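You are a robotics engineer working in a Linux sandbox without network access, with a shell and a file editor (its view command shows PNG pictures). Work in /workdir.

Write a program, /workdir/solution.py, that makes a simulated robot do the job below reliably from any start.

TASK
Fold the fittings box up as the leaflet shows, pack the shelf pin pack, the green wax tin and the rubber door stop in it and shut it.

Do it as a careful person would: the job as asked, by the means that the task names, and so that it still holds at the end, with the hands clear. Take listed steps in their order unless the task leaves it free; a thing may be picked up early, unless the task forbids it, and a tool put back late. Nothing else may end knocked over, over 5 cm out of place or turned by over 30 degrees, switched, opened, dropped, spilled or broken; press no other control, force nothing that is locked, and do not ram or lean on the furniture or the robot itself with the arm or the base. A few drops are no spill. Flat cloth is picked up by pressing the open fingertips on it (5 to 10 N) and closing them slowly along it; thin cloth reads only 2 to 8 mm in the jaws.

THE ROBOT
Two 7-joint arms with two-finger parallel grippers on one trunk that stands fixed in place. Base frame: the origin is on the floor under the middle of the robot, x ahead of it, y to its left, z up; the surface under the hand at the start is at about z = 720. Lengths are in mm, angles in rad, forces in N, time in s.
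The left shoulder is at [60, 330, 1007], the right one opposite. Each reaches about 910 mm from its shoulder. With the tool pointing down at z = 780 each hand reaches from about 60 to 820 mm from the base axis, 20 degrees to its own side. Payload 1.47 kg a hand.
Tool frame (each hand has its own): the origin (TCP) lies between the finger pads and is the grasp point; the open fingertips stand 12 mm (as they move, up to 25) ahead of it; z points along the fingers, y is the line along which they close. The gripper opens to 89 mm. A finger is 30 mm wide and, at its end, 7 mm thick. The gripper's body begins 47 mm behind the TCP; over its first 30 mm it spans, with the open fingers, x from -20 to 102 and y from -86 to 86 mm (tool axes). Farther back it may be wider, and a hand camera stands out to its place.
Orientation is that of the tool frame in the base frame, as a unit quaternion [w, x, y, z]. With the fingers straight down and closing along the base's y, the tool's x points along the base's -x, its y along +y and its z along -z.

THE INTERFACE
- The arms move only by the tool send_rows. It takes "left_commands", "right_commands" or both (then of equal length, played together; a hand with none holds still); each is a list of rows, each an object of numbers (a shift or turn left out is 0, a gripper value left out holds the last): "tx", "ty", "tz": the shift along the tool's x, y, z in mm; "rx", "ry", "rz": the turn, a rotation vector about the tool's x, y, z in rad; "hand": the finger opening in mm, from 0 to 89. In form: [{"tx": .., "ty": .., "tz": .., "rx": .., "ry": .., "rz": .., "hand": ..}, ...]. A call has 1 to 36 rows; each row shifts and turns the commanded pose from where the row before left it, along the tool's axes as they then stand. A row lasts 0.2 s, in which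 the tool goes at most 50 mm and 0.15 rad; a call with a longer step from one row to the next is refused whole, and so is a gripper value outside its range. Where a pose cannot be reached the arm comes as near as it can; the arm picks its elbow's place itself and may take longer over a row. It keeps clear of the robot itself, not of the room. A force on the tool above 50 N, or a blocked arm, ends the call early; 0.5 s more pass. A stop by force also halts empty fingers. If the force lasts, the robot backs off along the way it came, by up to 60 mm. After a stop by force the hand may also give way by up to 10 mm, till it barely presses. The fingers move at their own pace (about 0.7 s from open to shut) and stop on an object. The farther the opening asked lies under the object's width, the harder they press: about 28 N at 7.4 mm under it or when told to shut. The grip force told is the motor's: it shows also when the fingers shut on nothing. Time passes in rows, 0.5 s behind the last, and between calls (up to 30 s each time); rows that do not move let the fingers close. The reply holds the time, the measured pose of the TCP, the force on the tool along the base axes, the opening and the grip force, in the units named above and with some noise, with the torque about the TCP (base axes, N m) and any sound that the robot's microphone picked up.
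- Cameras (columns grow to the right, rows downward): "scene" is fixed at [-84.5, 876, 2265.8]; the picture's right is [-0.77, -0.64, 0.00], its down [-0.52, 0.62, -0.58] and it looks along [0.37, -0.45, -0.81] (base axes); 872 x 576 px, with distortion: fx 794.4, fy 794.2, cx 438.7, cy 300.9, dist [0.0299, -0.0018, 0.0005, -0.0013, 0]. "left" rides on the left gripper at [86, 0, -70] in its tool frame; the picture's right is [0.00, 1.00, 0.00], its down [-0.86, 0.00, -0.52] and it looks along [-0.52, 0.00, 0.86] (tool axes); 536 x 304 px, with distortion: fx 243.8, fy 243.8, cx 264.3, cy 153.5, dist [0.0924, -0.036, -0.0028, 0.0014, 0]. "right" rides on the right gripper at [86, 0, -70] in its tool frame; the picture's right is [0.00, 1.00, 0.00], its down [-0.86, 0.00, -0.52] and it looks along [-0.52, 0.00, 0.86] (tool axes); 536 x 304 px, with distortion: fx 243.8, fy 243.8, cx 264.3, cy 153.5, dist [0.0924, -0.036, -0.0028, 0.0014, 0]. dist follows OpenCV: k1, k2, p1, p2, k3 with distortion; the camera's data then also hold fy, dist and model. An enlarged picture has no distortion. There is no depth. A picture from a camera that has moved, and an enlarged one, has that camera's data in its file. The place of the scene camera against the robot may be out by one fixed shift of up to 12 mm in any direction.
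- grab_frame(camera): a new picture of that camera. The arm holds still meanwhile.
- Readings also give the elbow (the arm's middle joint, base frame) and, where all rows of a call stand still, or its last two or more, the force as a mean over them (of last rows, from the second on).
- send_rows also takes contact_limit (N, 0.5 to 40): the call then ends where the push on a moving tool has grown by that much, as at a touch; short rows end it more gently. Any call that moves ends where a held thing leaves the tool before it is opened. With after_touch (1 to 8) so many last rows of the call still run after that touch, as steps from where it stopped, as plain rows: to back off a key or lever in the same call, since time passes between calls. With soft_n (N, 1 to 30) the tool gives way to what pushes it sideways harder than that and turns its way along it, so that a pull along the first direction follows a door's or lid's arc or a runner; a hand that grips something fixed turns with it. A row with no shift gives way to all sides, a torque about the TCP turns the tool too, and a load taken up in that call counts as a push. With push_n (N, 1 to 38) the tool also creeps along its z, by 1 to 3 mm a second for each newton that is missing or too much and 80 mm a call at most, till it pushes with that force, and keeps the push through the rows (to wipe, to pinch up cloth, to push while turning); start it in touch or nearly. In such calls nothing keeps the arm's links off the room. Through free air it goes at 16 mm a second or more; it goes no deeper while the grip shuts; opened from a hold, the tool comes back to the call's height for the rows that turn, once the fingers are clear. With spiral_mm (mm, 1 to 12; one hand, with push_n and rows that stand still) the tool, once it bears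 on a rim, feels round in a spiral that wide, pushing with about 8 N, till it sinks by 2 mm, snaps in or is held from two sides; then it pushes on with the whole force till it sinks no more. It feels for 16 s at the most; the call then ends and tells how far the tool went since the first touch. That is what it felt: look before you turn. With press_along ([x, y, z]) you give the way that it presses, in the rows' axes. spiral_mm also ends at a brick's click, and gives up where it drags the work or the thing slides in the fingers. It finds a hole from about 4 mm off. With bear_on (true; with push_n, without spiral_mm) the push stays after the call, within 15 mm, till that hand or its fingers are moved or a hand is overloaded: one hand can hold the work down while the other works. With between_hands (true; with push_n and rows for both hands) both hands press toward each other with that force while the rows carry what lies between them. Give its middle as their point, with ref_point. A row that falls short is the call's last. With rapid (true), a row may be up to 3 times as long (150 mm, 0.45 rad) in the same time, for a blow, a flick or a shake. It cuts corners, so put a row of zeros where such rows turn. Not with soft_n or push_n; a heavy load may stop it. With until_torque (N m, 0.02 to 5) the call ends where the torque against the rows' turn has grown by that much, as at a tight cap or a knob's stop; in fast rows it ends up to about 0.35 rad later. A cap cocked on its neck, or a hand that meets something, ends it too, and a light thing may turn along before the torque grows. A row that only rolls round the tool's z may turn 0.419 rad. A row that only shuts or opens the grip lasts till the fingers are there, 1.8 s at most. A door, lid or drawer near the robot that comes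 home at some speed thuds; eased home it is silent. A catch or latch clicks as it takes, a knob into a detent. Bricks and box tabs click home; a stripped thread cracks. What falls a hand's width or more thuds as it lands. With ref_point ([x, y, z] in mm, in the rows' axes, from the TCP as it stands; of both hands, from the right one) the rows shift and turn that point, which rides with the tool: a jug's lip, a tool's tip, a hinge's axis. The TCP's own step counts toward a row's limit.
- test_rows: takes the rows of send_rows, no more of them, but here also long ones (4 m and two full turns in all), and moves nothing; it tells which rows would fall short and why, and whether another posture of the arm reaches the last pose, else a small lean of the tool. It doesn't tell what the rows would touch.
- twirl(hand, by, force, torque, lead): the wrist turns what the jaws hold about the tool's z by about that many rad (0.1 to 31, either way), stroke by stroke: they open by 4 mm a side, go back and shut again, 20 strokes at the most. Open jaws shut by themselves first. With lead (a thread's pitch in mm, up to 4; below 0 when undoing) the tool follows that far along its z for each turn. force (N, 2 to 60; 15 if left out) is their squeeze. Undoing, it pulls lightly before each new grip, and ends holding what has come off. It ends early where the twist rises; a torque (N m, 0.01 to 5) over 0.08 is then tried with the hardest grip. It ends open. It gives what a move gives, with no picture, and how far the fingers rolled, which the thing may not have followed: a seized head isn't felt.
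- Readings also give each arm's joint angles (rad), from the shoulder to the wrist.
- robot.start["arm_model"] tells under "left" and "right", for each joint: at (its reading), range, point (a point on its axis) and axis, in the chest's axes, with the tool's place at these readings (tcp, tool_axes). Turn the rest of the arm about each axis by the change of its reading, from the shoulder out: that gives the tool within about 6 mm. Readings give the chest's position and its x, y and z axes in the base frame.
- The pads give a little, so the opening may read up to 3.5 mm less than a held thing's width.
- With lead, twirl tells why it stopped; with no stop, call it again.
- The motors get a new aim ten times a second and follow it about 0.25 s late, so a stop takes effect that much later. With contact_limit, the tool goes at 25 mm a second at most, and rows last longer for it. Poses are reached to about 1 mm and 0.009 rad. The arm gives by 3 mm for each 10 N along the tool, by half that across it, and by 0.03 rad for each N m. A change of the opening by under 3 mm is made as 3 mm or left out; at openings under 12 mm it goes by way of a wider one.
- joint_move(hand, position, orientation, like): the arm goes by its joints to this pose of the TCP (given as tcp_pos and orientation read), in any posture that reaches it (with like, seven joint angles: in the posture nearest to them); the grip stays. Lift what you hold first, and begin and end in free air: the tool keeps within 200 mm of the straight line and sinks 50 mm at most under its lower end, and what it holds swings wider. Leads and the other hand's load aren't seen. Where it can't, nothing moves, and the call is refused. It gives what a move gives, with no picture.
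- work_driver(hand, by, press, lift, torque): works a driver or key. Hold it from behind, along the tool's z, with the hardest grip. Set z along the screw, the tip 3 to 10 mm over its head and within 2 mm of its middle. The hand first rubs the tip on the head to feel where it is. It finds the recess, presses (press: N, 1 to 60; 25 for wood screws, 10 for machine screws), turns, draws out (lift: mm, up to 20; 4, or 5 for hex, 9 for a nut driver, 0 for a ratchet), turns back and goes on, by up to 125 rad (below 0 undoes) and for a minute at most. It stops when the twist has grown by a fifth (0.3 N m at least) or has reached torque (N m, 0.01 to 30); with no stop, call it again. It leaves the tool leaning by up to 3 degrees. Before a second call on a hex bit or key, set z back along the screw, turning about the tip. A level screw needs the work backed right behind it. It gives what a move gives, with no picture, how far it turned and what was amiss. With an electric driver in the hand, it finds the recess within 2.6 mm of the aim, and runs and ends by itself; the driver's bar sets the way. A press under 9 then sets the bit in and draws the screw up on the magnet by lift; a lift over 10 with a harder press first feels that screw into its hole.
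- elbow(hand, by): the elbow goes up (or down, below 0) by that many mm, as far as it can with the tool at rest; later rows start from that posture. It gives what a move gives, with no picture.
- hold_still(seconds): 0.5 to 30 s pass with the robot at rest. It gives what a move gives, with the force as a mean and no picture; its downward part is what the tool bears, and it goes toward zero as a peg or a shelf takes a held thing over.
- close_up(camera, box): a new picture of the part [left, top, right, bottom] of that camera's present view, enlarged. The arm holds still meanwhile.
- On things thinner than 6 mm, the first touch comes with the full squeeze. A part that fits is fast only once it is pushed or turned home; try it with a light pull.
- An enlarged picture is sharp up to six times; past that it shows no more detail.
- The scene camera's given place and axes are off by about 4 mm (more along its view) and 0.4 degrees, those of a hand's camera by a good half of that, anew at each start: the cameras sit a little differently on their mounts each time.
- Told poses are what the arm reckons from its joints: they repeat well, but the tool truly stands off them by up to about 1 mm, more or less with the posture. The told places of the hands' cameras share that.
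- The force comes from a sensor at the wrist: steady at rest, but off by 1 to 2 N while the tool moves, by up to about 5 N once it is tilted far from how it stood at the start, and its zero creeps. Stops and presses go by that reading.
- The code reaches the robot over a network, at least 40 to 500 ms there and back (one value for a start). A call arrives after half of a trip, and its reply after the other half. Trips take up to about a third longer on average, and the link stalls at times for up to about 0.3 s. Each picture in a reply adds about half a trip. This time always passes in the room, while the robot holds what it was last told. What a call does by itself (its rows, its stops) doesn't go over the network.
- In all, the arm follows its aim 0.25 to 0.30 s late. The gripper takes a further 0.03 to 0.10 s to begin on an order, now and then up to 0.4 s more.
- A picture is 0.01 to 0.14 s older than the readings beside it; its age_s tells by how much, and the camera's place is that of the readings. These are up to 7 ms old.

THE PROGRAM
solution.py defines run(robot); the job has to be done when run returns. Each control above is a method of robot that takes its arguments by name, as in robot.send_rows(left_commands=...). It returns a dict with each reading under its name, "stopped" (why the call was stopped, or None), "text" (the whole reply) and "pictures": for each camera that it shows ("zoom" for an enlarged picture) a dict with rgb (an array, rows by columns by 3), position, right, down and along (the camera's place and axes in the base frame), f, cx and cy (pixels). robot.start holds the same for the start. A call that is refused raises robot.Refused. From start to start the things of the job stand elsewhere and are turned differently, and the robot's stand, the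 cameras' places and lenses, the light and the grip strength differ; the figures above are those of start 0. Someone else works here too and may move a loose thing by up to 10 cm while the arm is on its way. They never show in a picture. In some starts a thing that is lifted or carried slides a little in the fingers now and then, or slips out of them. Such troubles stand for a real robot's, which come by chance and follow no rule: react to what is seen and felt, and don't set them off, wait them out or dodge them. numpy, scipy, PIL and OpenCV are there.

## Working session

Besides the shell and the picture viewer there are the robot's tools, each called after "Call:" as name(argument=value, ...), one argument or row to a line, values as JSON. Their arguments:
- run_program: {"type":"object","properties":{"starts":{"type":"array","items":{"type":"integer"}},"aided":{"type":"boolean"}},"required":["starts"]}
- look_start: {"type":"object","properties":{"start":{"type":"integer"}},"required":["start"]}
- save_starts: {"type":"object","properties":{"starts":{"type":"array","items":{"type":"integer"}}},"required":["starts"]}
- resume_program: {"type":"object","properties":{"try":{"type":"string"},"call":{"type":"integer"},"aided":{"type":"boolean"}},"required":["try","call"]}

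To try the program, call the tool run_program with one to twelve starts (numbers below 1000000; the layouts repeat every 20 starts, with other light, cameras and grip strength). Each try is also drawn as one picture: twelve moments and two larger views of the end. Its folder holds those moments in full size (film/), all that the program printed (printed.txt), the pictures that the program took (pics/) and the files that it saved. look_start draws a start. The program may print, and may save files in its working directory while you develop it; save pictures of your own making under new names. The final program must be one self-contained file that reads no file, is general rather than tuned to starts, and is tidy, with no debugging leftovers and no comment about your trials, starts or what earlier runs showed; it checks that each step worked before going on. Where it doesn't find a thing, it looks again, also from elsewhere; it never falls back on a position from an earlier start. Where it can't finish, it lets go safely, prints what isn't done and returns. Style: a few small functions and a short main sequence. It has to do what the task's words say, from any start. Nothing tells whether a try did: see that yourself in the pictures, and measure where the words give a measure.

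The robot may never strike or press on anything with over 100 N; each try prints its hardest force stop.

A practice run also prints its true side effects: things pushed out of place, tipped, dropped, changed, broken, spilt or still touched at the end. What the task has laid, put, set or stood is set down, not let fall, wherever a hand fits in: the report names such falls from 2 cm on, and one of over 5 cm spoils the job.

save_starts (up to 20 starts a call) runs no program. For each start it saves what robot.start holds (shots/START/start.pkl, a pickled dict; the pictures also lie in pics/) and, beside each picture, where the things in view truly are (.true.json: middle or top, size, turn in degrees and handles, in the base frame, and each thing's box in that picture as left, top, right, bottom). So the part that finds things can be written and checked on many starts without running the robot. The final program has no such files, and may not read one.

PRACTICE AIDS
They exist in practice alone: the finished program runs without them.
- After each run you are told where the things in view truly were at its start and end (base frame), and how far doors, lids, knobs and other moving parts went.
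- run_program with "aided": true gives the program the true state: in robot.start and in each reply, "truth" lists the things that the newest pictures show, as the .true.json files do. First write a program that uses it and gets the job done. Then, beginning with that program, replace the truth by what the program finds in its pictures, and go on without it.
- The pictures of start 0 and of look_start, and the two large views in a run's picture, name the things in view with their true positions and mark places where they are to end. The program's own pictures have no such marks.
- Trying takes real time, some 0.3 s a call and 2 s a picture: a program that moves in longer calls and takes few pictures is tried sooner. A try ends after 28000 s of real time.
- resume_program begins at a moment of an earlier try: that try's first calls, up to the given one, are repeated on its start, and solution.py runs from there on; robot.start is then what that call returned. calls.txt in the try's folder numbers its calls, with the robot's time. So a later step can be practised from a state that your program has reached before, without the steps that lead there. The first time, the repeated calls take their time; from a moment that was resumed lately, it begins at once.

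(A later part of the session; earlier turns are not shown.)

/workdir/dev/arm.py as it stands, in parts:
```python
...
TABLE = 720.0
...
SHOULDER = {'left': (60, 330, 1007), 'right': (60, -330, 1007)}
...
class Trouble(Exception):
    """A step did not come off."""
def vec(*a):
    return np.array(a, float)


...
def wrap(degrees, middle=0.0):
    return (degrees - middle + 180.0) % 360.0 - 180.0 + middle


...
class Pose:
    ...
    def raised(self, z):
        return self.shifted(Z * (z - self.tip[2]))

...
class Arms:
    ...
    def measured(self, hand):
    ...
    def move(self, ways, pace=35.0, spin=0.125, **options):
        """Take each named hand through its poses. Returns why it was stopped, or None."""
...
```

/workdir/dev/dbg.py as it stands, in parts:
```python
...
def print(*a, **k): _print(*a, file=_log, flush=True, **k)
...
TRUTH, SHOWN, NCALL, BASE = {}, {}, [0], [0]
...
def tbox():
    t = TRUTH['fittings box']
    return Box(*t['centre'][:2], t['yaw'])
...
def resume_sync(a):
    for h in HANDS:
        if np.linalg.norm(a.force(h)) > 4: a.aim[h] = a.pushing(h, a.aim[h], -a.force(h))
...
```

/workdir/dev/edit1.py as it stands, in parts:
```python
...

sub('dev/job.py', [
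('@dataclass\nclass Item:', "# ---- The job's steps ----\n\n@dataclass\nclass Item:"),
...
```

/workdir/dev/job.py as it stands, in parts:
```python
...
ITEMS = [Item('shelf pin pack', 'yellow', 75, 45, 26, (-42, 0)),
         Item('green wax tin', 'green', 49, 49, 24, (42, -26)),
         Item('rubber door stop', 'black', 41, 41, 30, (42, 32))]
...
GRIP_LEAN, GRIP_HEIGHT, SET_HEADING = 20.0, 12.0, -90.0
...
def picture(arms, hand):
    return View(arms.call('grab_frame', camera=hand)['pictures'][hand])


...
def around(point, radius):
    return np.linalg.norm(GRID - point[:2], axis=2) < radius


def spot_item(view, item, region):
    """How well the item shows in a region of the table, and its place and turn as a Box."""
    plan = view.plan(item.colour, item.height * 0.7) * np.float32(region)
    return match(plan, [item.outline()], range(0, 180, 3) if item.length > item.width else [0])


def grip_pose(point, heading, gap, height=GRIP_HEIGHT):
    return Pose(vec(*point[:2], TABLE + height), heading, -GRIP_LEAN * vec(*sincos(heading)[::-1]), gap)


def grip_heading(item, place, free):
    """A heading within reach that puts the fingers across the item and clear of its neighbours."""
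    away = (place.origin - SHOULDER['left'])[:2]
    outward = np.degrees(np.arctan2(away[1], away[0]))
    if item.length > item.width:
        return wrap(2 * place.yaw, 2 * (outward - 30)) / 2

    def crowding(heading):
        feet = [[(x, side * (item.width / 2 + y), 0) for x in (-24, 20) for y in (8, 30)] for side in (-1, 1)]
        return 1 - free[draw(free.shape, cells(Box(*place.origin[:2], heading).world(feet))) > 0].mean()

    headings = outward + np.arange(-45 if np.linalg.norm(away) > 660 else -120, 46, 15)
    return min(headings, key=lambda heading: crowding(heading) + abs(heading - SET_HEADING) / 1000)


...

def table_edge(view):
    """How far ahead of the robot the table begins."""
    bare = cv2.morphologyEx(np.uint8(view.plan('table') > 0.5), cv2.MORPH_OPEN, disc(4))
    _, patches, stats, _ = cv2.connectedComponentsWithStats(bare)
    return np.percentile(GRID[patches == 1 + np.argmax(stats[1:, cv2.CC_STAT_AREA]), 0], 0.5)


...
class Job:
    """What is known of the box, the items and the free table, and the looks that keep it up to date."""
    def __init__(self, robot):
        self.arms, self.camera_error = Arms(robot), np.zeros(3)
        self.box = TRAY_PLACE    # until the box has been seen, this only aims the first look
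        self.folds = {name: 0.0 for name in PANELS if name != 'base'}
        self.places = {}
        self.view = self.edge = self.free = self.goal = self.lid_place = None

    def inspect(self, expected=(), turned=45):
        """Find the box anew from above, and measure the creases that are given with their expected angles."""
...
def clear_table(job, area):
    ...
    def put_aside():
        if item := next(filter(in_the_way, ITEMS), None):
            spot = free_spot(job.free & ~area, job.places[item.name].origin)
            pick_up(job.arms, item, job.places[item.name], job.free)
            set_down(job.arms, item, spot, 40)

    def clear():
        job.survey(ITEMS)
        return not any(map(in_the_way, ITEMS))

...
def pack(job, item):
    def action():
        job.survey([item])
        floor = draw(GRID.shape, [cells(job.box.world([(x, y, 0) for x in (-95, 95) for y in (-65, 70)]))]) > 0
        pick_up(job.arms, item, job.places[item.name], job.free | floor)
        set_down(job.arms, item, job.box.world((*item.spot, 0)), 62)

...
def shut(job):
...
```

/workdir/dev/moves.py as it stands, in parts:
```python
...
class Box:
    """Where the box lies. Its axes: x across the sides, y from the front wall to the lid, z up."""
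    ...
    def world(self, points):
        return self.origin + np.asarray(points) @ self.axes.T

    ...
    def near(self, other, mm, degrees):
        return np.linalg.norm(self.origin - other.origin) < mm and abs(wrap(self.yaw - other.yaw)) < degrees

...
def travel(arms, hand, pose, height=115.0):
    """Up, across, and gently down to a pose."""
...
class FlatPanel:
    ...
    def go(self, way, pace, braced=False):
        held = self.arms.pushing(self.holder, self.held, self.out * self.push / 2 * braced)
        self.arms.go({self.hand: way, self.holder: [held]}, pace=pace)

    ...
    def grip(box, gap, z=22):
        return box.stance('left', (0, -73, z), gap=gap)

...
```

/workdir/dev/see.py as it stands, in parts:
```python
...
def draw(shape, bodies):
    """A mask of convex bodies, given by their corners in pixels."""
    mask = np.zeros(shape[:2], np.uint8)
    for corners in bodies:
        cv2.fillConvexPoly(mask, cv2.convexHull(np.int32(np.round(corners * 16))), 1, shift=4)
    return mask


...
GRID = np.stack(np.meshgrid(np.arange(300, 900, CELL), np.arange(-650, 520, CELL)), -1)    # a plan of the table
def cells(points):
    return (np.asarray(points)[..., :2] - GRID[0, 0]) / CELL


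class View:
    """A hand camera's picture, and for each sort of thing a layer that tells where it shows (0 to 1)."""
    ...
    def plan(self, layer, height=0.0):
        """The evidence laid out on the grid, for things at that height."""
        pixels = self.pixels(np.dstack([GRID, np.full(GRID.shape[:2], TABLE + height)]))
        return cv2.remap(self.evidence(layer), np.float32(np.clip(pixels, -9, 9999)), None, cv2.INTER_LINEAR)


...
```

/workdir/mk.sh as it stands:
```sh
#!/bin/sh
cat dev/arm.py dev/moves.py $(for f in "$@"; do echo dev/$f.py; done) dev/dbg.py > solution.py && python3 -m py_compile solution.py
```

```bash
cd /workdir; python3 - <<'E'
s=open('dev/job.py').read()
a=s.index('def grip_heading'); b=s.index('def table_edge')
new='''def choose_grip(item, place, free, failed):
    """A heading within reach that keeps the fingers clear of the item's neighbours, and the item's size across it."""
    away = (place.origin - SHOULDER['left'])[:2]
    outward = np.degrees(np.arctan2(away[1], away[0]))
    if item.length > item.width:
        grips = [(wrap(2 * (place.yaw + twist), 2 * (outward - 30)) / 2, span)
                 for twist, span in ((0, item.width), (90, item.length))]
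    else:
        grips = [(outward + twist, item.width) for twist in range(-45 if np.linalg.norm(away) > 660 else -120, 46, 15)]

    def drawbacks(grip):
        heading, span = grip
        feet = [[(x, side * (span / 2 + y), 0) for x in (-24, 20) for y in (8, 30)] for side in (-1, 1)]
        crowding = 1 - free[draw(free.shape, cells(Box(*place.origin[:2], heading).world(feet))) > 0].mean()
        repeats = sum(abs(wrap(2 * (heading - other))) < 70 for other in failed)
        return crowding + repeats + span / 120 + abs(heading - SET_HEADING) / 1000

    return min(grips, key=drawbacks)


def pick_up(job, item):
    """Close in on an item until two looks agree on where it is, and take it, in another way than what failed there."""
    arms, place = job.arms, job.places[item.name]
    for _ in range(4):
        failed = [grip.yaw for grip in job.failed_grips if grip.near(place, 12, 360)]
        (heading, span), before = choose_grip(item, place, job.free, failed), place
        travel(arms, 'left', grip_pose(place.origin, heading, 89, 110), 110)
        score, place = spot_item(picture(arms, 'left'), item, around(before.origin, 160))
        if score < 0.42:
            raise Trouble(f'the {item.name} is not where it was')
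        if place.near(before, 18, 360):
            break
    if item.length > item.width:
        heading = wrap(4 * place.yaw, 4 * heading) / 4
    job.failed_grips.append(Box(*place.origin[:2], heading))
    opening = min(89, span + (12 if failed else 22))
    arms.go({'left': [grip_pose(place.origin, heading, opening, 60)] * 3}, pace=20)
    arms.go({'left': [grip_pose(place.origin, heading, opening)] * 2}, pace=5, contact_limit=8)
    arms.go({'left': [grip_pose(place.origin, heading, span - 6)] * 5})
    if abs(arms.measured('left').gap - span + 1) > 3.5:
        raise Trouble(f'the fingers missed the {item.name}')
    job.failed_grips.clear()


def set_down(arms, item, point, over):
    """Carry the held item to a point, with its bottom this high over the table, and lower it until it touches."""
    held, height = arms.aim['left'], GRIP_HEIGHT + over
    heading = SET_HEADING + 90 * (held.gap > item.width)
    arms.carrying = True
    try:
        arms.go({'left': [held.raised(TABLE + height), grip_pose(point, heading, held.gap, height)]}, pace=20)
    finally:
        if arms.measured('left').gap > held.gap + 2:
            arms.move({'left': [arms.aim['left'].raised(TABLE + GRIP_HEIGHT - 6)]}, pace=4, contact_limit=4)
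        arms.carrying = False
    opened = replace(arms.aim['left'], gap=held.gap + 20)
    arms.go({'left': [opened] * 4 + [opened.raised(TABLE + 110)]}, pace=20)


'''
s=s[:a]+new+s[b:]
s=s.replace("        self.places = {}\n","        self.places, self.failed_grips = {}, []\n")
s=s.replace("pick_up(job.arms, item, job.places[item.name], job.free)\n","pick_up(job, item)\n")
s=s.replace("""        floor = draw(GRID.shape, [cells(job.box.world([(x, y, 0) for x in (-95, 95) for y in (-65, 70)]))]) > 0
        pick_up(job.arms, item, job.places[item.name], job.free | floor)
""","""        job.free |= draw(GRID.shape, [cells(job.box.world([(x, y, 0) for x in (-95, 95) for y in (-65, 70)]))]) > 0
        pick_up(job, item)
""")
open('dev/job.py','w').write(s)
E
cat dev/off.py
cat > dev/t14.py <<'E'
import sys, glob, json, re, os
import numpy as np
from PIL import Image
exec(open('dev/arm.py').read()+open('dev/moves.py').read()+open('dev/see.py').read()+open('dev/job.py').read())
def load(p):
    d=json.load(open(p[:-4]+'.json')); d['rgb']=np.array(Image.open(p).convert('RGB')); return d
for run in sorted(glob.glob('runs/092_*')):
    ps=sorted(glob.glob(run+'/pics/*_left.png'))
    pics=[load(p) for p in ps]
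    for i in range(1,len(pics)-1):
        a,b=pics[i],pics[i+1]
        if np.hypot(a['position'][0]-560,a['position'][1]-100)<3 and np.hypot(b['position'][0]-640,b['position'][1]-140)<3:
            va,vb=View(a),View(b); free=(va.plan('table')>0)|(vb.plan('table')>0)
            item=ITEMS[0]
            sc,place=max((spot_item(v,item,around((570,100),330)) for v in (va,vb)),key=lambda t:t[0])
            if sc<0.6: continue
            out=[]
            for twist,span in ((0,45),(90,75)):
                feet = [[(x, side * (span / 2 + y), 0) for x in (-24, 20) for y in (8, 30)] for side in (-1, 1)]
                out.append(1 - free[draw(free.shape, cells(Box(*place.origin[:2], place.yaw+twist).world(feet))) > 0].mean())
            print(run[5:],os.path.basename(ps[i]),place.origin[:2],place.yaw,np.round(out,2),np.round(choose_grip(item,place,free,[])))
E
python3 dev/t14.py
```

```text
"""offline helpers"""
import sys,glob,json,re,time; sys.path.insert(0,'dev')
src=''.join(open(f'dev/{f}.py').read() for f in ('arm','moves','see'))
exec(src)
from vis import load
from sheet import sheet
np.set_printoptions(precision=1,suppress=True,linewidth=200)
NM={'near':'right','far':'left'}
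def tname(n):
    n=n.replace('near','right').replace('far','left').replace('wing','lid wing').replace('flap','lid flap'); return 'fittings box '+n
def shots(d):
    ps=sorted(p for p in glob.glob(d+'/pics/*.png') if '/000_' not in p); ts=sorted(glob.glob(d+'/truth_*.json'))
    return [(p,json.load(open(t))) for p,t in zip(ps,ts)]
def tfolds(T): return {n:T.get(tname(n),{}).get('now',0) for n in PANELS if n!='base'}
def overlay(c,v,box,folds):
    im=cv2.undistort(c['rgb'],np.array([[c['f'],0,c['cx']],[0,c['fy'],c['cy']],[0,0,1]]),np.array(c['dist']),None,None)
    im=cv2.resize(im,None,fx=2,fy=2,interpolation=cv2.INTER_CUBIC)
    for k in panel_corners(folds):
        cv2.polylines(im,[cv2.convexHull(np.int32((v.pixels(box.world(k))+0.5)*16))],True,(255,0,0),1,cv2.LINE_AA,4)
    return im
092_start101 013_left.png [632. 242.] 9 [0.12 0.01] [ 9. 45.]
092_start101 034_left.png [632. 242.] 9 [0.12 0.01] [ 9. 45.]
092_start101 453_left.png [632. 242.] 9 [0.12 0.  ] [ 9. 45.]
092_start101 477_left.png [586. -20.] 93 [1. 1.] [-87.  45.]
092_start101 501_left.png [586. -20.] 93 [1. 1.] [-87.  45.]
092_start122 013_left.png [526. 166.] 87 [0.06 0.  ] [-93.  45.]
092_start122 033_left.png [526. 166.] 87 [0.06 0.01] [-93.  45.]
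092_start122 461_left.png [526. 166.] 87 [0.06 0.  ] [-93.  45.]
092_start122 485_left.png [584. -22.] 87 [1. 1.] [-93.  45.]
092_start122 509_left.png [584. -24.] 87 [1. 1.] [-93.  45.]
092_start145 017_left.png [456. 152.] 138 [0.08 0.13] [-42.  45.]
092_start145 038_left.png [456. 152.] 138 [0.08 0.13] [-42.  45.]
092_start145 055_left.png [456. 152.] 138 [0.09 0.15] [-42.  45.]
092_start145 076_left.png [454. 152.] 135 [0.07 0.12] [-45.  45.]
092_start145 514_left.png [454. 152.] 135 [0.04 0.11] [-45.  45.]
092_start145 538_left.png [586. -22.] 90 [1. 1.] [-90.  45.]
092_start145 561_left.png [586. -22.] 90 [1. 1.] [-90.  45.]
092_start166 013_left.png [464. 224.] 84 [0.14 0.05] [-96.  45.]
092_start166 034_left.png [464. 224.] 84 [0.18 0.05] [-96.  45.]
092_start166 458_left.png [464. 224.] 87 [0.14 0.06] [-93.  45.]
092_start166 482_left.png [580. -32.] 93 [1. 1.] [-87.  45.]
092_start166 506_left.png [586. -32.] 84 [1. 1.] [-96.  45.]
092_start187 013_left.png [536.  46.] 72 [0.03 0.36] [-108.   45.]
092_start187 034_left.png [686. 124.] 90 [0.04 0.07] [-90.  45.]
092_start187 054_left.png [686. 124.] 90 [0.01 0.07] [-90.  45.]
092_start187 472_left.png [686. 124.] 90 [0.01 0.06] [-90.  45.]
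092_start187 496_left.png [586. -24.] 90 [1. 1.] [-90.  45.]
092_start187 520_left.png [586. -24.] 90 [1. 1.] [-90.  45.]
092_start187 541_left.png [586. -24.] 90 [1. 1.] [-90.  45.]
092_start209 013_left.png [642. 122.] 144 [0.03 0.01] [-36.  45.]
092_start209 442_left.png [642. 122.] 144 [0.09 0.01] [-36.  45.]
092_start209 464_left.png [704.  84.] 144 [0.03 0.09] [-36.  45.]
092_start209 488_left.png [590. -22.] 87 [1. 1.] [-93.  45.]
092_start209 512_left.png [590. -22.] 87 [1. 1.] [-93.  45.]
092_start231 017_left.png [438. 128.] 165 [0.01 0.16] [-15.  45.]
092_start231 038_left.png [438. 128.] 165 [0.02 0.15] [-15.  45.]
092_start231 455_left.png [438. 128.] 165 [0.1  0.16] [-15.  45.]
092_start231 479_left.png [588. -22.] 87 [1. 1.] [-93.  45.]
092_start231 503_left.png [588. -22.] 87 [1. 1.] [-93.  45.]
092_start252 013_left.png [698. 148.] 162 [0.03 0.02] [-18.  45.]
092_start252 034_left.png [698. 148.] 162 [0.03 0.02] [-18.  45.]
092_start252 062_left.png [698. 148.] 162 [0.03 0.03] [-18.  45.]
092_start252 459_left.png [698. 148.] 162 [0.03 0.01] [-18.  45.]
092_start252 482_left.png [590. -20.] 87 [1. 1.] [-93.  45.]
092_start252 506_left.png [590. -20.] 87 [1. 1.] [-93.  45.]
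092_start278 017_left.png [564.  58.] 165 [0.01 0.  ] [-15.  45.]
092_start278 522_left.png [564. 166.] 93 [0.03 0.01] [-87.  45.]
092_start278 543_left.png [486. 166.] 93 [0.32 0.01] [ 3. 75.]
092_start278 564_left.png [486. 166.] 93 [0.3  0.01] [-87.  45.]
092_start278 585_left.png [486. 166.] 93 [0.32 0.01] [ 3. 75.]
092_start278 605_left.png [486. 166.] 93 [0.31 0.01] [-87.  45.]
092_start278 626_left.png [486. 166.] 93 [0.31 0.01] [-87.  45.]
092_start299 016_left.png [478. 122.] 51 [0.1 0. ] [-129.   45.]
092_start299 034_left.png [478. 122.] 51 [0.11 0.01] [-129.   45.]
092_start299 054_left.png [478. 124.] 51 [0.08 0.03] [-129.   45.]
092_start299 474_left.png [478. 122.] 51 [0.1  0.33] [-129.   45.]
092_start299 498_left.png [586. -28.] 87 [1. 1.] [-93.  45.]
092_start299 522_left.png [584. -28.] 93 [1. 1.] [-87.  45.]
092_start300 018_left.png [444. 224.] 141 [0.04 0.18] [-39.  45.]
092_start300 445_left.png [444. 226.] 141 [0.07 0.15] [-39.  45.]
092_start300 469_left.png [586. -24.] 87 [1. 1.] [-93.  45.]
092_start300 493_left.png [586. -24.] 87 [1. 1.] [-93.  45.]
092_start315 016_left.png [488. 174.] 3 [0.02 0.06] [ 3. 45.]
092_start315 446_left.png [488. 174.] 3 [0.02 0.06] [ 3. 45.]
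092_start315 470_left.png [638. -26.] 87 [1. 1.] [-93.  45.]
092_start315 492_left.png [640. -26.] 87 [1. 1.] [-93.  45.]
092_start315 515_left.png [638. -26.] 87 [1. 1.] [-93.  45.]
```

```bash
cd /workdir; sed -i 's|span / 120|span / 160|' dev/job.py; cat > dev/e.py <<'E'

def resumed(robot, call, up):
    job = Job(robot); BASE[0] = call
    resume_sync(job.arms)
    job.box = job.goal = tbox()
    job.folds.update({n: 90 for n in job.folds if re.search(up, n)})
    return job

def run(robot):
    job = resumed(robot, 480, 'side|ear$|front|top|inner|wing')
    job.folds['flap'] = 55; job.edge = 372
    job.inspect()
    for item in ITEMS:
        pack(job, item)
    shut(job)
    print('finished')
E
./mk.sh see job e
```

```text
(no output)
```

Call:
resume_program(
  try="092_start278",
  call=480,
  aided=true,
)

```text
start 278: the program crashed; ended at 1509 s after 143 calls; force stops 0; side effects: none; picture: runs/093_start278/film.png
truly, at the start (base frame, mm): fittings box middle [608.0, -254.0, 722.0], turned -136.0 degrees; shelf pin pack middle [568.0, 54.0, 733.0], turned 164.0 degrees; fittings box inside top [609.0, -255.0, 723.0], turned -136.0 degrees; green wax tin middle [425.0, 180.0, 732.0], turned -28.0 degrees; rubber door stop middle [728.0, 185.0, 735.0], turned -152.0 degrees; watch cushion middle [433.0, 270.0, 737.0], turned -90.0 degrees; fittings box inner wall middle [503.0, -146.0, 722.0], turned to 0.0 degrees (shut 90.0, open 0.0); fittings box wall top middle [521.0, -164.0, 722.0], turned to 0.0 degrees (shut 90.0, open 0.0); watch cushion middle [513.0, 270.0, 737.0], turned -90.0 degrees; fittings box front wall middle [539.0, -182.0, 722.0], turned to -0.0 degrees (shut 90.0, open 0.0); fittings box right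 front ear middle [448.0, -267.0, 722.0], turned to -0.0 degrees (shut 90.0, open 0.0); short divider middle [565.0, 340.0, 753.0], turned 0.0 degrees; watch cushion middle [593.0, 270.0, 737.0], turned -90.0 degrees; short divider middle [565.0, 370.0, 753.0], turned 0.0 degrees; fittings box left front ear middle [627.0, -94.0, 722.0], turned to -0.0 degrees (shut 90.0, open 0.0); fittings box right side middle [519.0, -340.0, 722.0], turned to -0.0 degrees (shut 90.0, open 0.0)
truly, at the end (base frame, mm): fittings box middle [544.0, -22.0, 721.0], turned 180.0 degrees; shelf pin pack middle [588.0, -29.0, 736.0], turned 90.0 degrees; fittings box inside top [544.0, -23.0, 723.0], turned 180.0 degrees; fittings box wall top middle [545.0, 52.0, 767.0], turned to 90.5 degrees (shut 90.0, open 0.0); fittings box lid flap middle [544.0, -297.0, 736.0], turned to 55.0 degrees (shut 90.0, open 0.0); short divider middle [565.0, 340.0, 753.0], turned 0.0 degrees; fittings box front wall middle [545.0, 55.0, 744.0], turned to 89.4 degrees (shut 90.0, open 0.0); fittings box inner wall middle [545.0, 48.0, 744.0], turned to 88.6 degrees (shut 90.0, open 0.0); short divider middle [565.0, 370.0, 753.0], turned 0.0 degrees; fittings box right lid wing middle [448.0, -218.0, 739.0], turned to 94.4 degrees (shut 90.0, open 0.0); fittings box right side middle [443.0, -21.0, 744.0], turned to 90.9 degrees (shut 90.0, open 0.0); short divider middle [565.0, 400.0, 753.0], turned 0.0 degrees; fittings box left front ear middle [617.0, 52.0, 744.0], turned to 89.6 degrees (shut 90.0, open 0.0); fittings box lid middle [544.0, -215.0, 722.0], turned to -0.0 degrees (shut 90.0, open 0.0); long divider middle [565.0, 430.0, 753.0], turned 0.0 degrees; fittings box left lid wing middle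 [640.0, -218.0, 739.0], turned to 94.0 degrees (shut 90.0, open 0.0)
truly, parts that move: fittings box inner wall turns from 90 (shut) to 0 (open) degrees: 0 at the start, -0.2 to 109.2 on the way, 88.6 at the end; fittings box wall top turns from 90 (shut) to 0 (open) degrees: 0 at the start, -0.2 to 95.5 on the way, 90.5 at the end; fittings box front wall turns from 90 (shut) to 0 (open) degrees: -0 at the start, -1 to 90.5 on the way, 89.4 at the end; fittings box right front ear turns from 90 (shut) to 0 (open) degrees: -0 at the start, -78.9 to 169.1 on the way, 89.6 at the end; fittings box left front ear turns from 90 (shut) to 0 (open) degrees: -0 at the start, -78.9 to 168.6 on the way, 89.6 at the end; fittings box right side turns from 90 (shut) to 0 (open) degrees: -0 at the start, -0 to 161.3 on the way, 90.9 at the end; fittings box right back ear turns from 90 (shut) to 0 (open) degrees: 0 at the start, -78.9 to 167.8 on the way, 88.4 at the end; fittings box right lid wing turns from 90 (shut) to 0 (open) degrees: 0 at the start, 0 to 172 on the way, 94.4 at the end
Traceback (most recent call last):
  File "solution.py", line 1235, in run
    pack(job, item)
    ~~~~^^^^^^^^^^^
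  File "solution.py", line 1175, in pack
    job.work(f'pack the {item.name}', action, done, tries=6)
    ~~~~~~~~^^^^^^^^^^^^^^^^^^^^^^^^^^^^^^^^^^^^^^^^^^^^^^^^
  File "solution.py", line 1019, in work
    raise Trouble(f'could not {what}')
<run_path>.Trouble: could not pack the shelf pin pack
```

```bash
cd /workdir; cat runs/093_start278/log.txt | grep -v "travel:\|stand_by" | cut -c1-200 | head -90
```

```text
[483] picture:824<look:831 grab_frame  
   fit 0.69 err [ 2.6 -3.6] -0.2 
[488] picture:824<look:831 grab_frame  
   spot pack 0.79 err [-3.  3.] 2
[491] picture:824<look:831 grab_frame  
   spot pack 0.84 err [-1.  3.] 2
[494] picture:824<pick_up:892 grab_frame  
   spot pack 0.86 err [-3.  3.] 2
[495] pick_up:901<action:1167 L(58,-186,60.0) F(-0,-0,-1) w88.8   
[496] pick_up:902<action:1167 L(57,-185,12.3) F(-0,-1,-0) w88.8   
[497] pick_up:903<action:1167 L(57,-186,13.5) F(-0,-0,-1) w74.4  pack=(487,166,736,92,0) 
[498] set_down:915<action:1168 L(-43,4,75.3) F(-1,-0,-1) w74.4  Lback_ear=90 Lside=91 pack=(588,-24,798,89,0) 
[499] set_down:918<action:1168 L(-43,5,13.2) F(0,-0,-0) w74.4  pack=(587,-25,736,89,0) STOP stopped in row 18 (left hand): the force on the tool changed by as much as was asked; the commanded pose now
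[500] set_down:921<action:1168 L(-43,4,110.0) F(-1,-0,-1) w88.8   
[506] picture:824<look:831 grab_frame  
   fit 0.69 err [ 2.4 -4. ] -0.1 
[511] picture:824<look:831 grab_frame  
   spot pack 0.86 err [-3.  3.] -3
[514] picture:824<look:831 grab_frame  
   spot pack 0.83 err [-3.  1.] -3
[517] picture:824<pick_up:892 grab_frame  
   spot pack 0.77 err [1. 5.] 0
[518] pick_up:901<action:1167 L(-45,-1,60.1) F(-0,-0,-0) w67.2   
[519] pick_up:902<action:1167 L(-45,0,13.0) F(-0,-0,-0) w67.2   
[520] pick_up:903<action:1167 L(-45,-0,12.1) F(-0,-0,-1) w44.4  pack=(589,-24,738,90,0) 
[521] set_down:915<action:1168 L(-44,4,74.8) F(-1,-1,-1) w44.4  pack=(589,-28,800,90,0) 
[522] set_down:918<action:1168 L(-44,4,10.3) F(-1,-0,-0) w44.4  pack=(589,-27,736,90,0) STOP stopped in row 18 (left hand): the force on the tool changed by as much as was asked; the commanded pose no
[523] set_down:921<action:1168 L(-43,3,110.0) F(-1,-0,-1) w58.8   
[529] picture:824<look:831 grab_frame  
   fit 0.68 err [ 2. -4.] -0.1 
[534] picture:824<look:831 grab_frame  
   spot pack 0.85 err [-3.  1.] 3
[537] picture:824<look:831 grab_frame  
   spot pack 0.76 err [-3.  1.] 0
[540] picture:824<pick_up:892 grab_frame  
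   spot pack 0.73 err [-1.  3.] 0
[541] pick_up:901<action:1167 L(-44,3,60.4) F(-1,-0,-1) w66.8   
[542] pick_up:902<action:1167 L(-44,4,11.8) F(-1,-0,-1) w66.8   
[543] pick_up:903<action:1167 L(-43,3,12.5) F(-0,-0,-1) w44.4  box=(545,-20,721,180,0) pack=(589,-27,738,90,0) 
[544] set_down:915<action:1168 L(-43,3,74.9) F(-1,-0,-1) w44.4  pack=(589,-27,800,90,0) 
[545] set_down:918<action:1168 L(-45,2,10.8) F(-0,-0,0) w44.4  pack=(590,-27,736,90,0) STOP stopped in row 18 (left hand): the force on the tool changed by as much as was asked; the commanded pose now
[546] set_down:921<action:1168 L(-43,2,109.4) F(-1,-0,-1) w58.8   
[552] picture:824<look:831 grab_frame  
   fit 0.68 err [ 2.  -3.6] -0.2 
[557] picture:824<look:831 grab_frame  
   spot pack 0.69 err [-2.  5.] 0
[560] picture:824<look:831 grab_frame  
   spot pack 0.83 err [-2.  1.] 3
[563] picture:824<pick_up:892 grab_frame  
   spot pack 0.68 err [-2.  3.] 3
[564] pick_up:901<action:1167 L(-43,2,59.9) F(-0,-0,-1) w66.8   
[565] pick_up:902<action:1167 L(-43,3,11.6) F(-1,-0,-1) w66.8   
[566] pick_up:903<action:1167 L(-43,3,12.4) F(-1,-0,-1) w44.4  pack=(588,-27,738,94,0) 
[567] set_down:915<action:1168 L(-45,4,75.2) F(-1,-0,-2) w44.4  pack=(589,-28,800,91,0) 
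[568] set_down:918<action:1168 L(-45,4,11.0) F(-0,-0,-1) w44.4  pack=(590,-28,736,91,0) STOP stopped in row 18 (left hand): the force on the tool changed by as much as was asked; the commanded pose no
[569] set_down:921<action:1168 L(-44,4,110.4) F(-1,0,-1) w58.8   
[575] picture:824<look:831 grab_frame  
   fit 0.69 err [ 2.  -4.4] 0.1 
[580] picture:824<look:831 grab_frame  
   spot pack 0.69 err [-2.  4.] 2
[583] picture:824<look:831 grab_frame  
   spot pack 0.80 err [-4.  2.] 2
[586] picture:824<pick_up:892 grab_frame  
   spot pack 0.77 err [0. 4.] -1
[587] pick_up:901<action:1167 L(-46,3,59.8) F(-1,-0,-1) w67.2   
[588] pick_up:902<action:1167 L(-46,2,12.3) F(-1,-1,-1) w67.2   
[589] pick_up:903<action:1167 L(-45,2,12.5) F(-1,-1,-2) w44.4  pack=(591,-27,739,90,0) 
[590] set_down:915<action:1168 L(-43,3,75.0) F(-1,-1,-2) w44.4  pack=(588,-28,802,90,0) 
[591] set_down:918<action:1168 L(-44,3,9.6) F(-1,-1,-1) w44.4  pack=(589,-28,736,90,0) STOP stopped in row 18 (left hand): the force on the tool changed by as much as was asked; the commanded pose now
[592] set_down:921<action:1168 L(-44,3,109.5) F(-1,-1,-1) w58.8   
[598] picture:824<look:831 grab_frame  
   fit 0.68 err [ 1.2 -4.6] -0.1 
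[603] picture:824<look:831 grab_frame  
   spot pack 0.71 err [-3.  3.] 3
[606] picture:824<look:831 grab_frame  
   spot pack 0.84 err [-3.  1.] 3
[609] picture:824<pick_up:892 grab_frame  
   spot pack 0.67 err [-1.  3.] 0
[610] pick_up:901<action:1167 L(-42,3,59.9) F(-0,-1,-1) w67.2   
[611] pick_up:902<action:1167 L(-43,3,12.2) F(-1,-1,-1) w67.2   
[612] pick_up:903<action:1167 L(-43,3,12.9) F(-1,-1,-2) w44.4  pack=(588,-26,739,90,0) 
[613] set_down:915<action:1168 L(-43,5,75.5) F(-0,-1,-2) w44.4  pack=(588,-28,802,90,0) 
[614] set_down:918<action:1168 L(-44,4,9.7) F(-1,-1,-1) w44.4  box=(544,-22,721,180,0) pack=(588,-29,736,90,0) STOP stopped in row 18 (left hand): the force on the tool changed by as much as was asked
[615] set_down:921<action:1168 L(-43,4,110.0) F(-0,-1,-1) w58.8   
[621] picture:824<look:831 grab_frame  
   fit 0.68 err [ 2.4 -3. ] -0.2 
```

```bash
cd /workdir; ls runs/093_start278/pics | head -30; cat > dev/t15.py <<'E'
import sys, glob, json, re, os
import numpy as np
from PIL import Image
exec(open('dev/arm.py').read()+open('dev/moves.py').read()+open('dev/see.py').read()+open('dev/job.py').read())
def load(p):
    d=json.load(open(p[:-4]+'.json')); d['rgb']=np.array(Image.open(p).convert('RGB')); return d
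ps=[p for p in sorted(glob.glob('runs/093_start278/pics/*_right.png')) if '/000' not in p]
p=ps[1]; print(p)
c=load(p); v=View(c)
print(spot_item(v,ITEMS[0],around(vec(544,-22,0),160))[0])
a=cv2.resize(c['rgb'],None,fx=2,fy=2); b=np.uint8(np.dstack([v.layers['yellow']]*3)*255)
Image.fromarray(np.vstack([a,b])).save('view/chk.png')
E
python3 dev/t15.py
```

```text
539_right.json
539_right.png
542_right.json
542_right.png
547_left.json
547_left.png
551_left.json
551_left.png
554_left.json
554_left.png
566_right.json
566_right.png
571_left.json
571_left.png
574_left.json
574_left.png
577_left.json
577_left.png
590_right.json
590_right.png
595_left.json
595_left.png
598_left.json
598_left.png
601_left.json
601_left.png
613_right.json
613_right.png
618_left.json
618_left.png
runs/093_start278/pics/542_right.png
0.18762704730033875
```

View /workdir/view/chk.png

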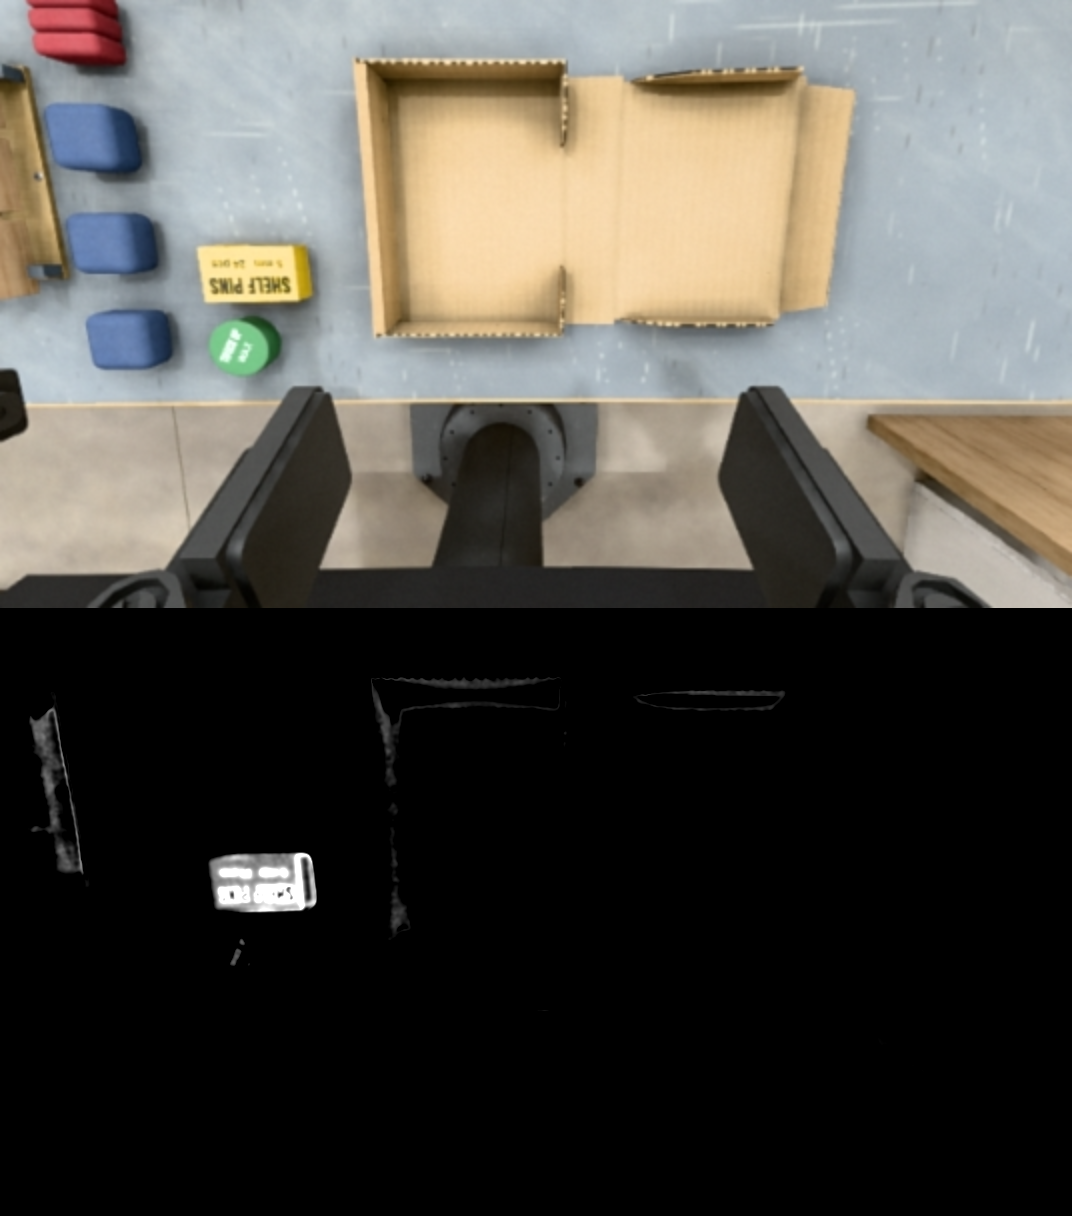

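```bash
cd /workdir; sed -i 's/p=ps\[1\]/p=ps[2]/' dev/t15.py; python3 dev/t15.py
```

```text
runs/093_start278/pics/566_right.png
0.2177470326423645
```

View /workdir/view/chk.png

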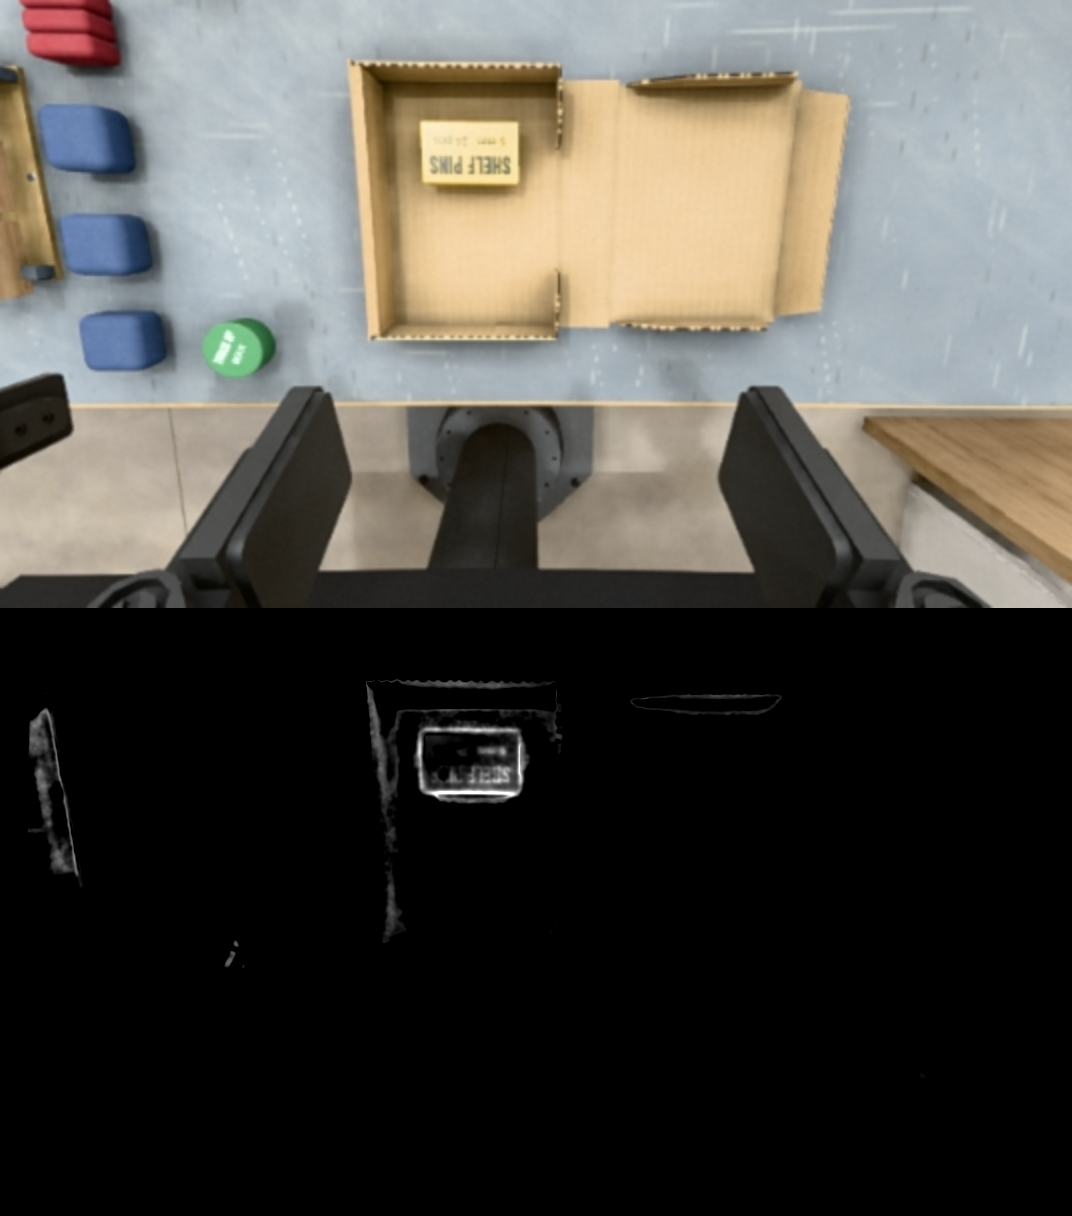

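```bash
cd /workdir; cat > dev/t16.py <<'E'
# collects (picture, pack place, box place) for all pictures with known truth
import sys, glob, json, re, os, pickle
import numpy as np
from PIL import Image
exec(open('dev/arm.py').read()+open('dev/moves.py').read()+open('dev/see.py').read()+open('dev/job.py').read())
def load(p):
    d=json.load(open(p[:-4]+'.json')); d['rgb']=np.array(Image.open(p).convert('RGB')); return d
rows=[]
for run in sorted(glob.glob('runs/0[789]*_start*')):
    ps=sorted(p for p in glob.glob(run+'/pics/*.png') if '/000_' not in p and 'scene' not in p); ts=sorted(glob.glob(run+'/truth_*.json'))
    if not ts: continue
    if len(ps)>len(ts): ps=ps[-len(ts):]
    if len(ps)!=len(ts): print('skip',run,len(ps),len(ts)); continue
    for p,t in zip(ps,ts):
        T=json.load(open(t))
        if 'shelf pin pack' in T and 'fittings box' in T: rows.append((p,T))
print(len(rows))
pickle.dump(rows,open('view/rows.pkl','wb'))
E
python3 dev/t16.py; ls shots | wc -l
```

```text
955
20
```

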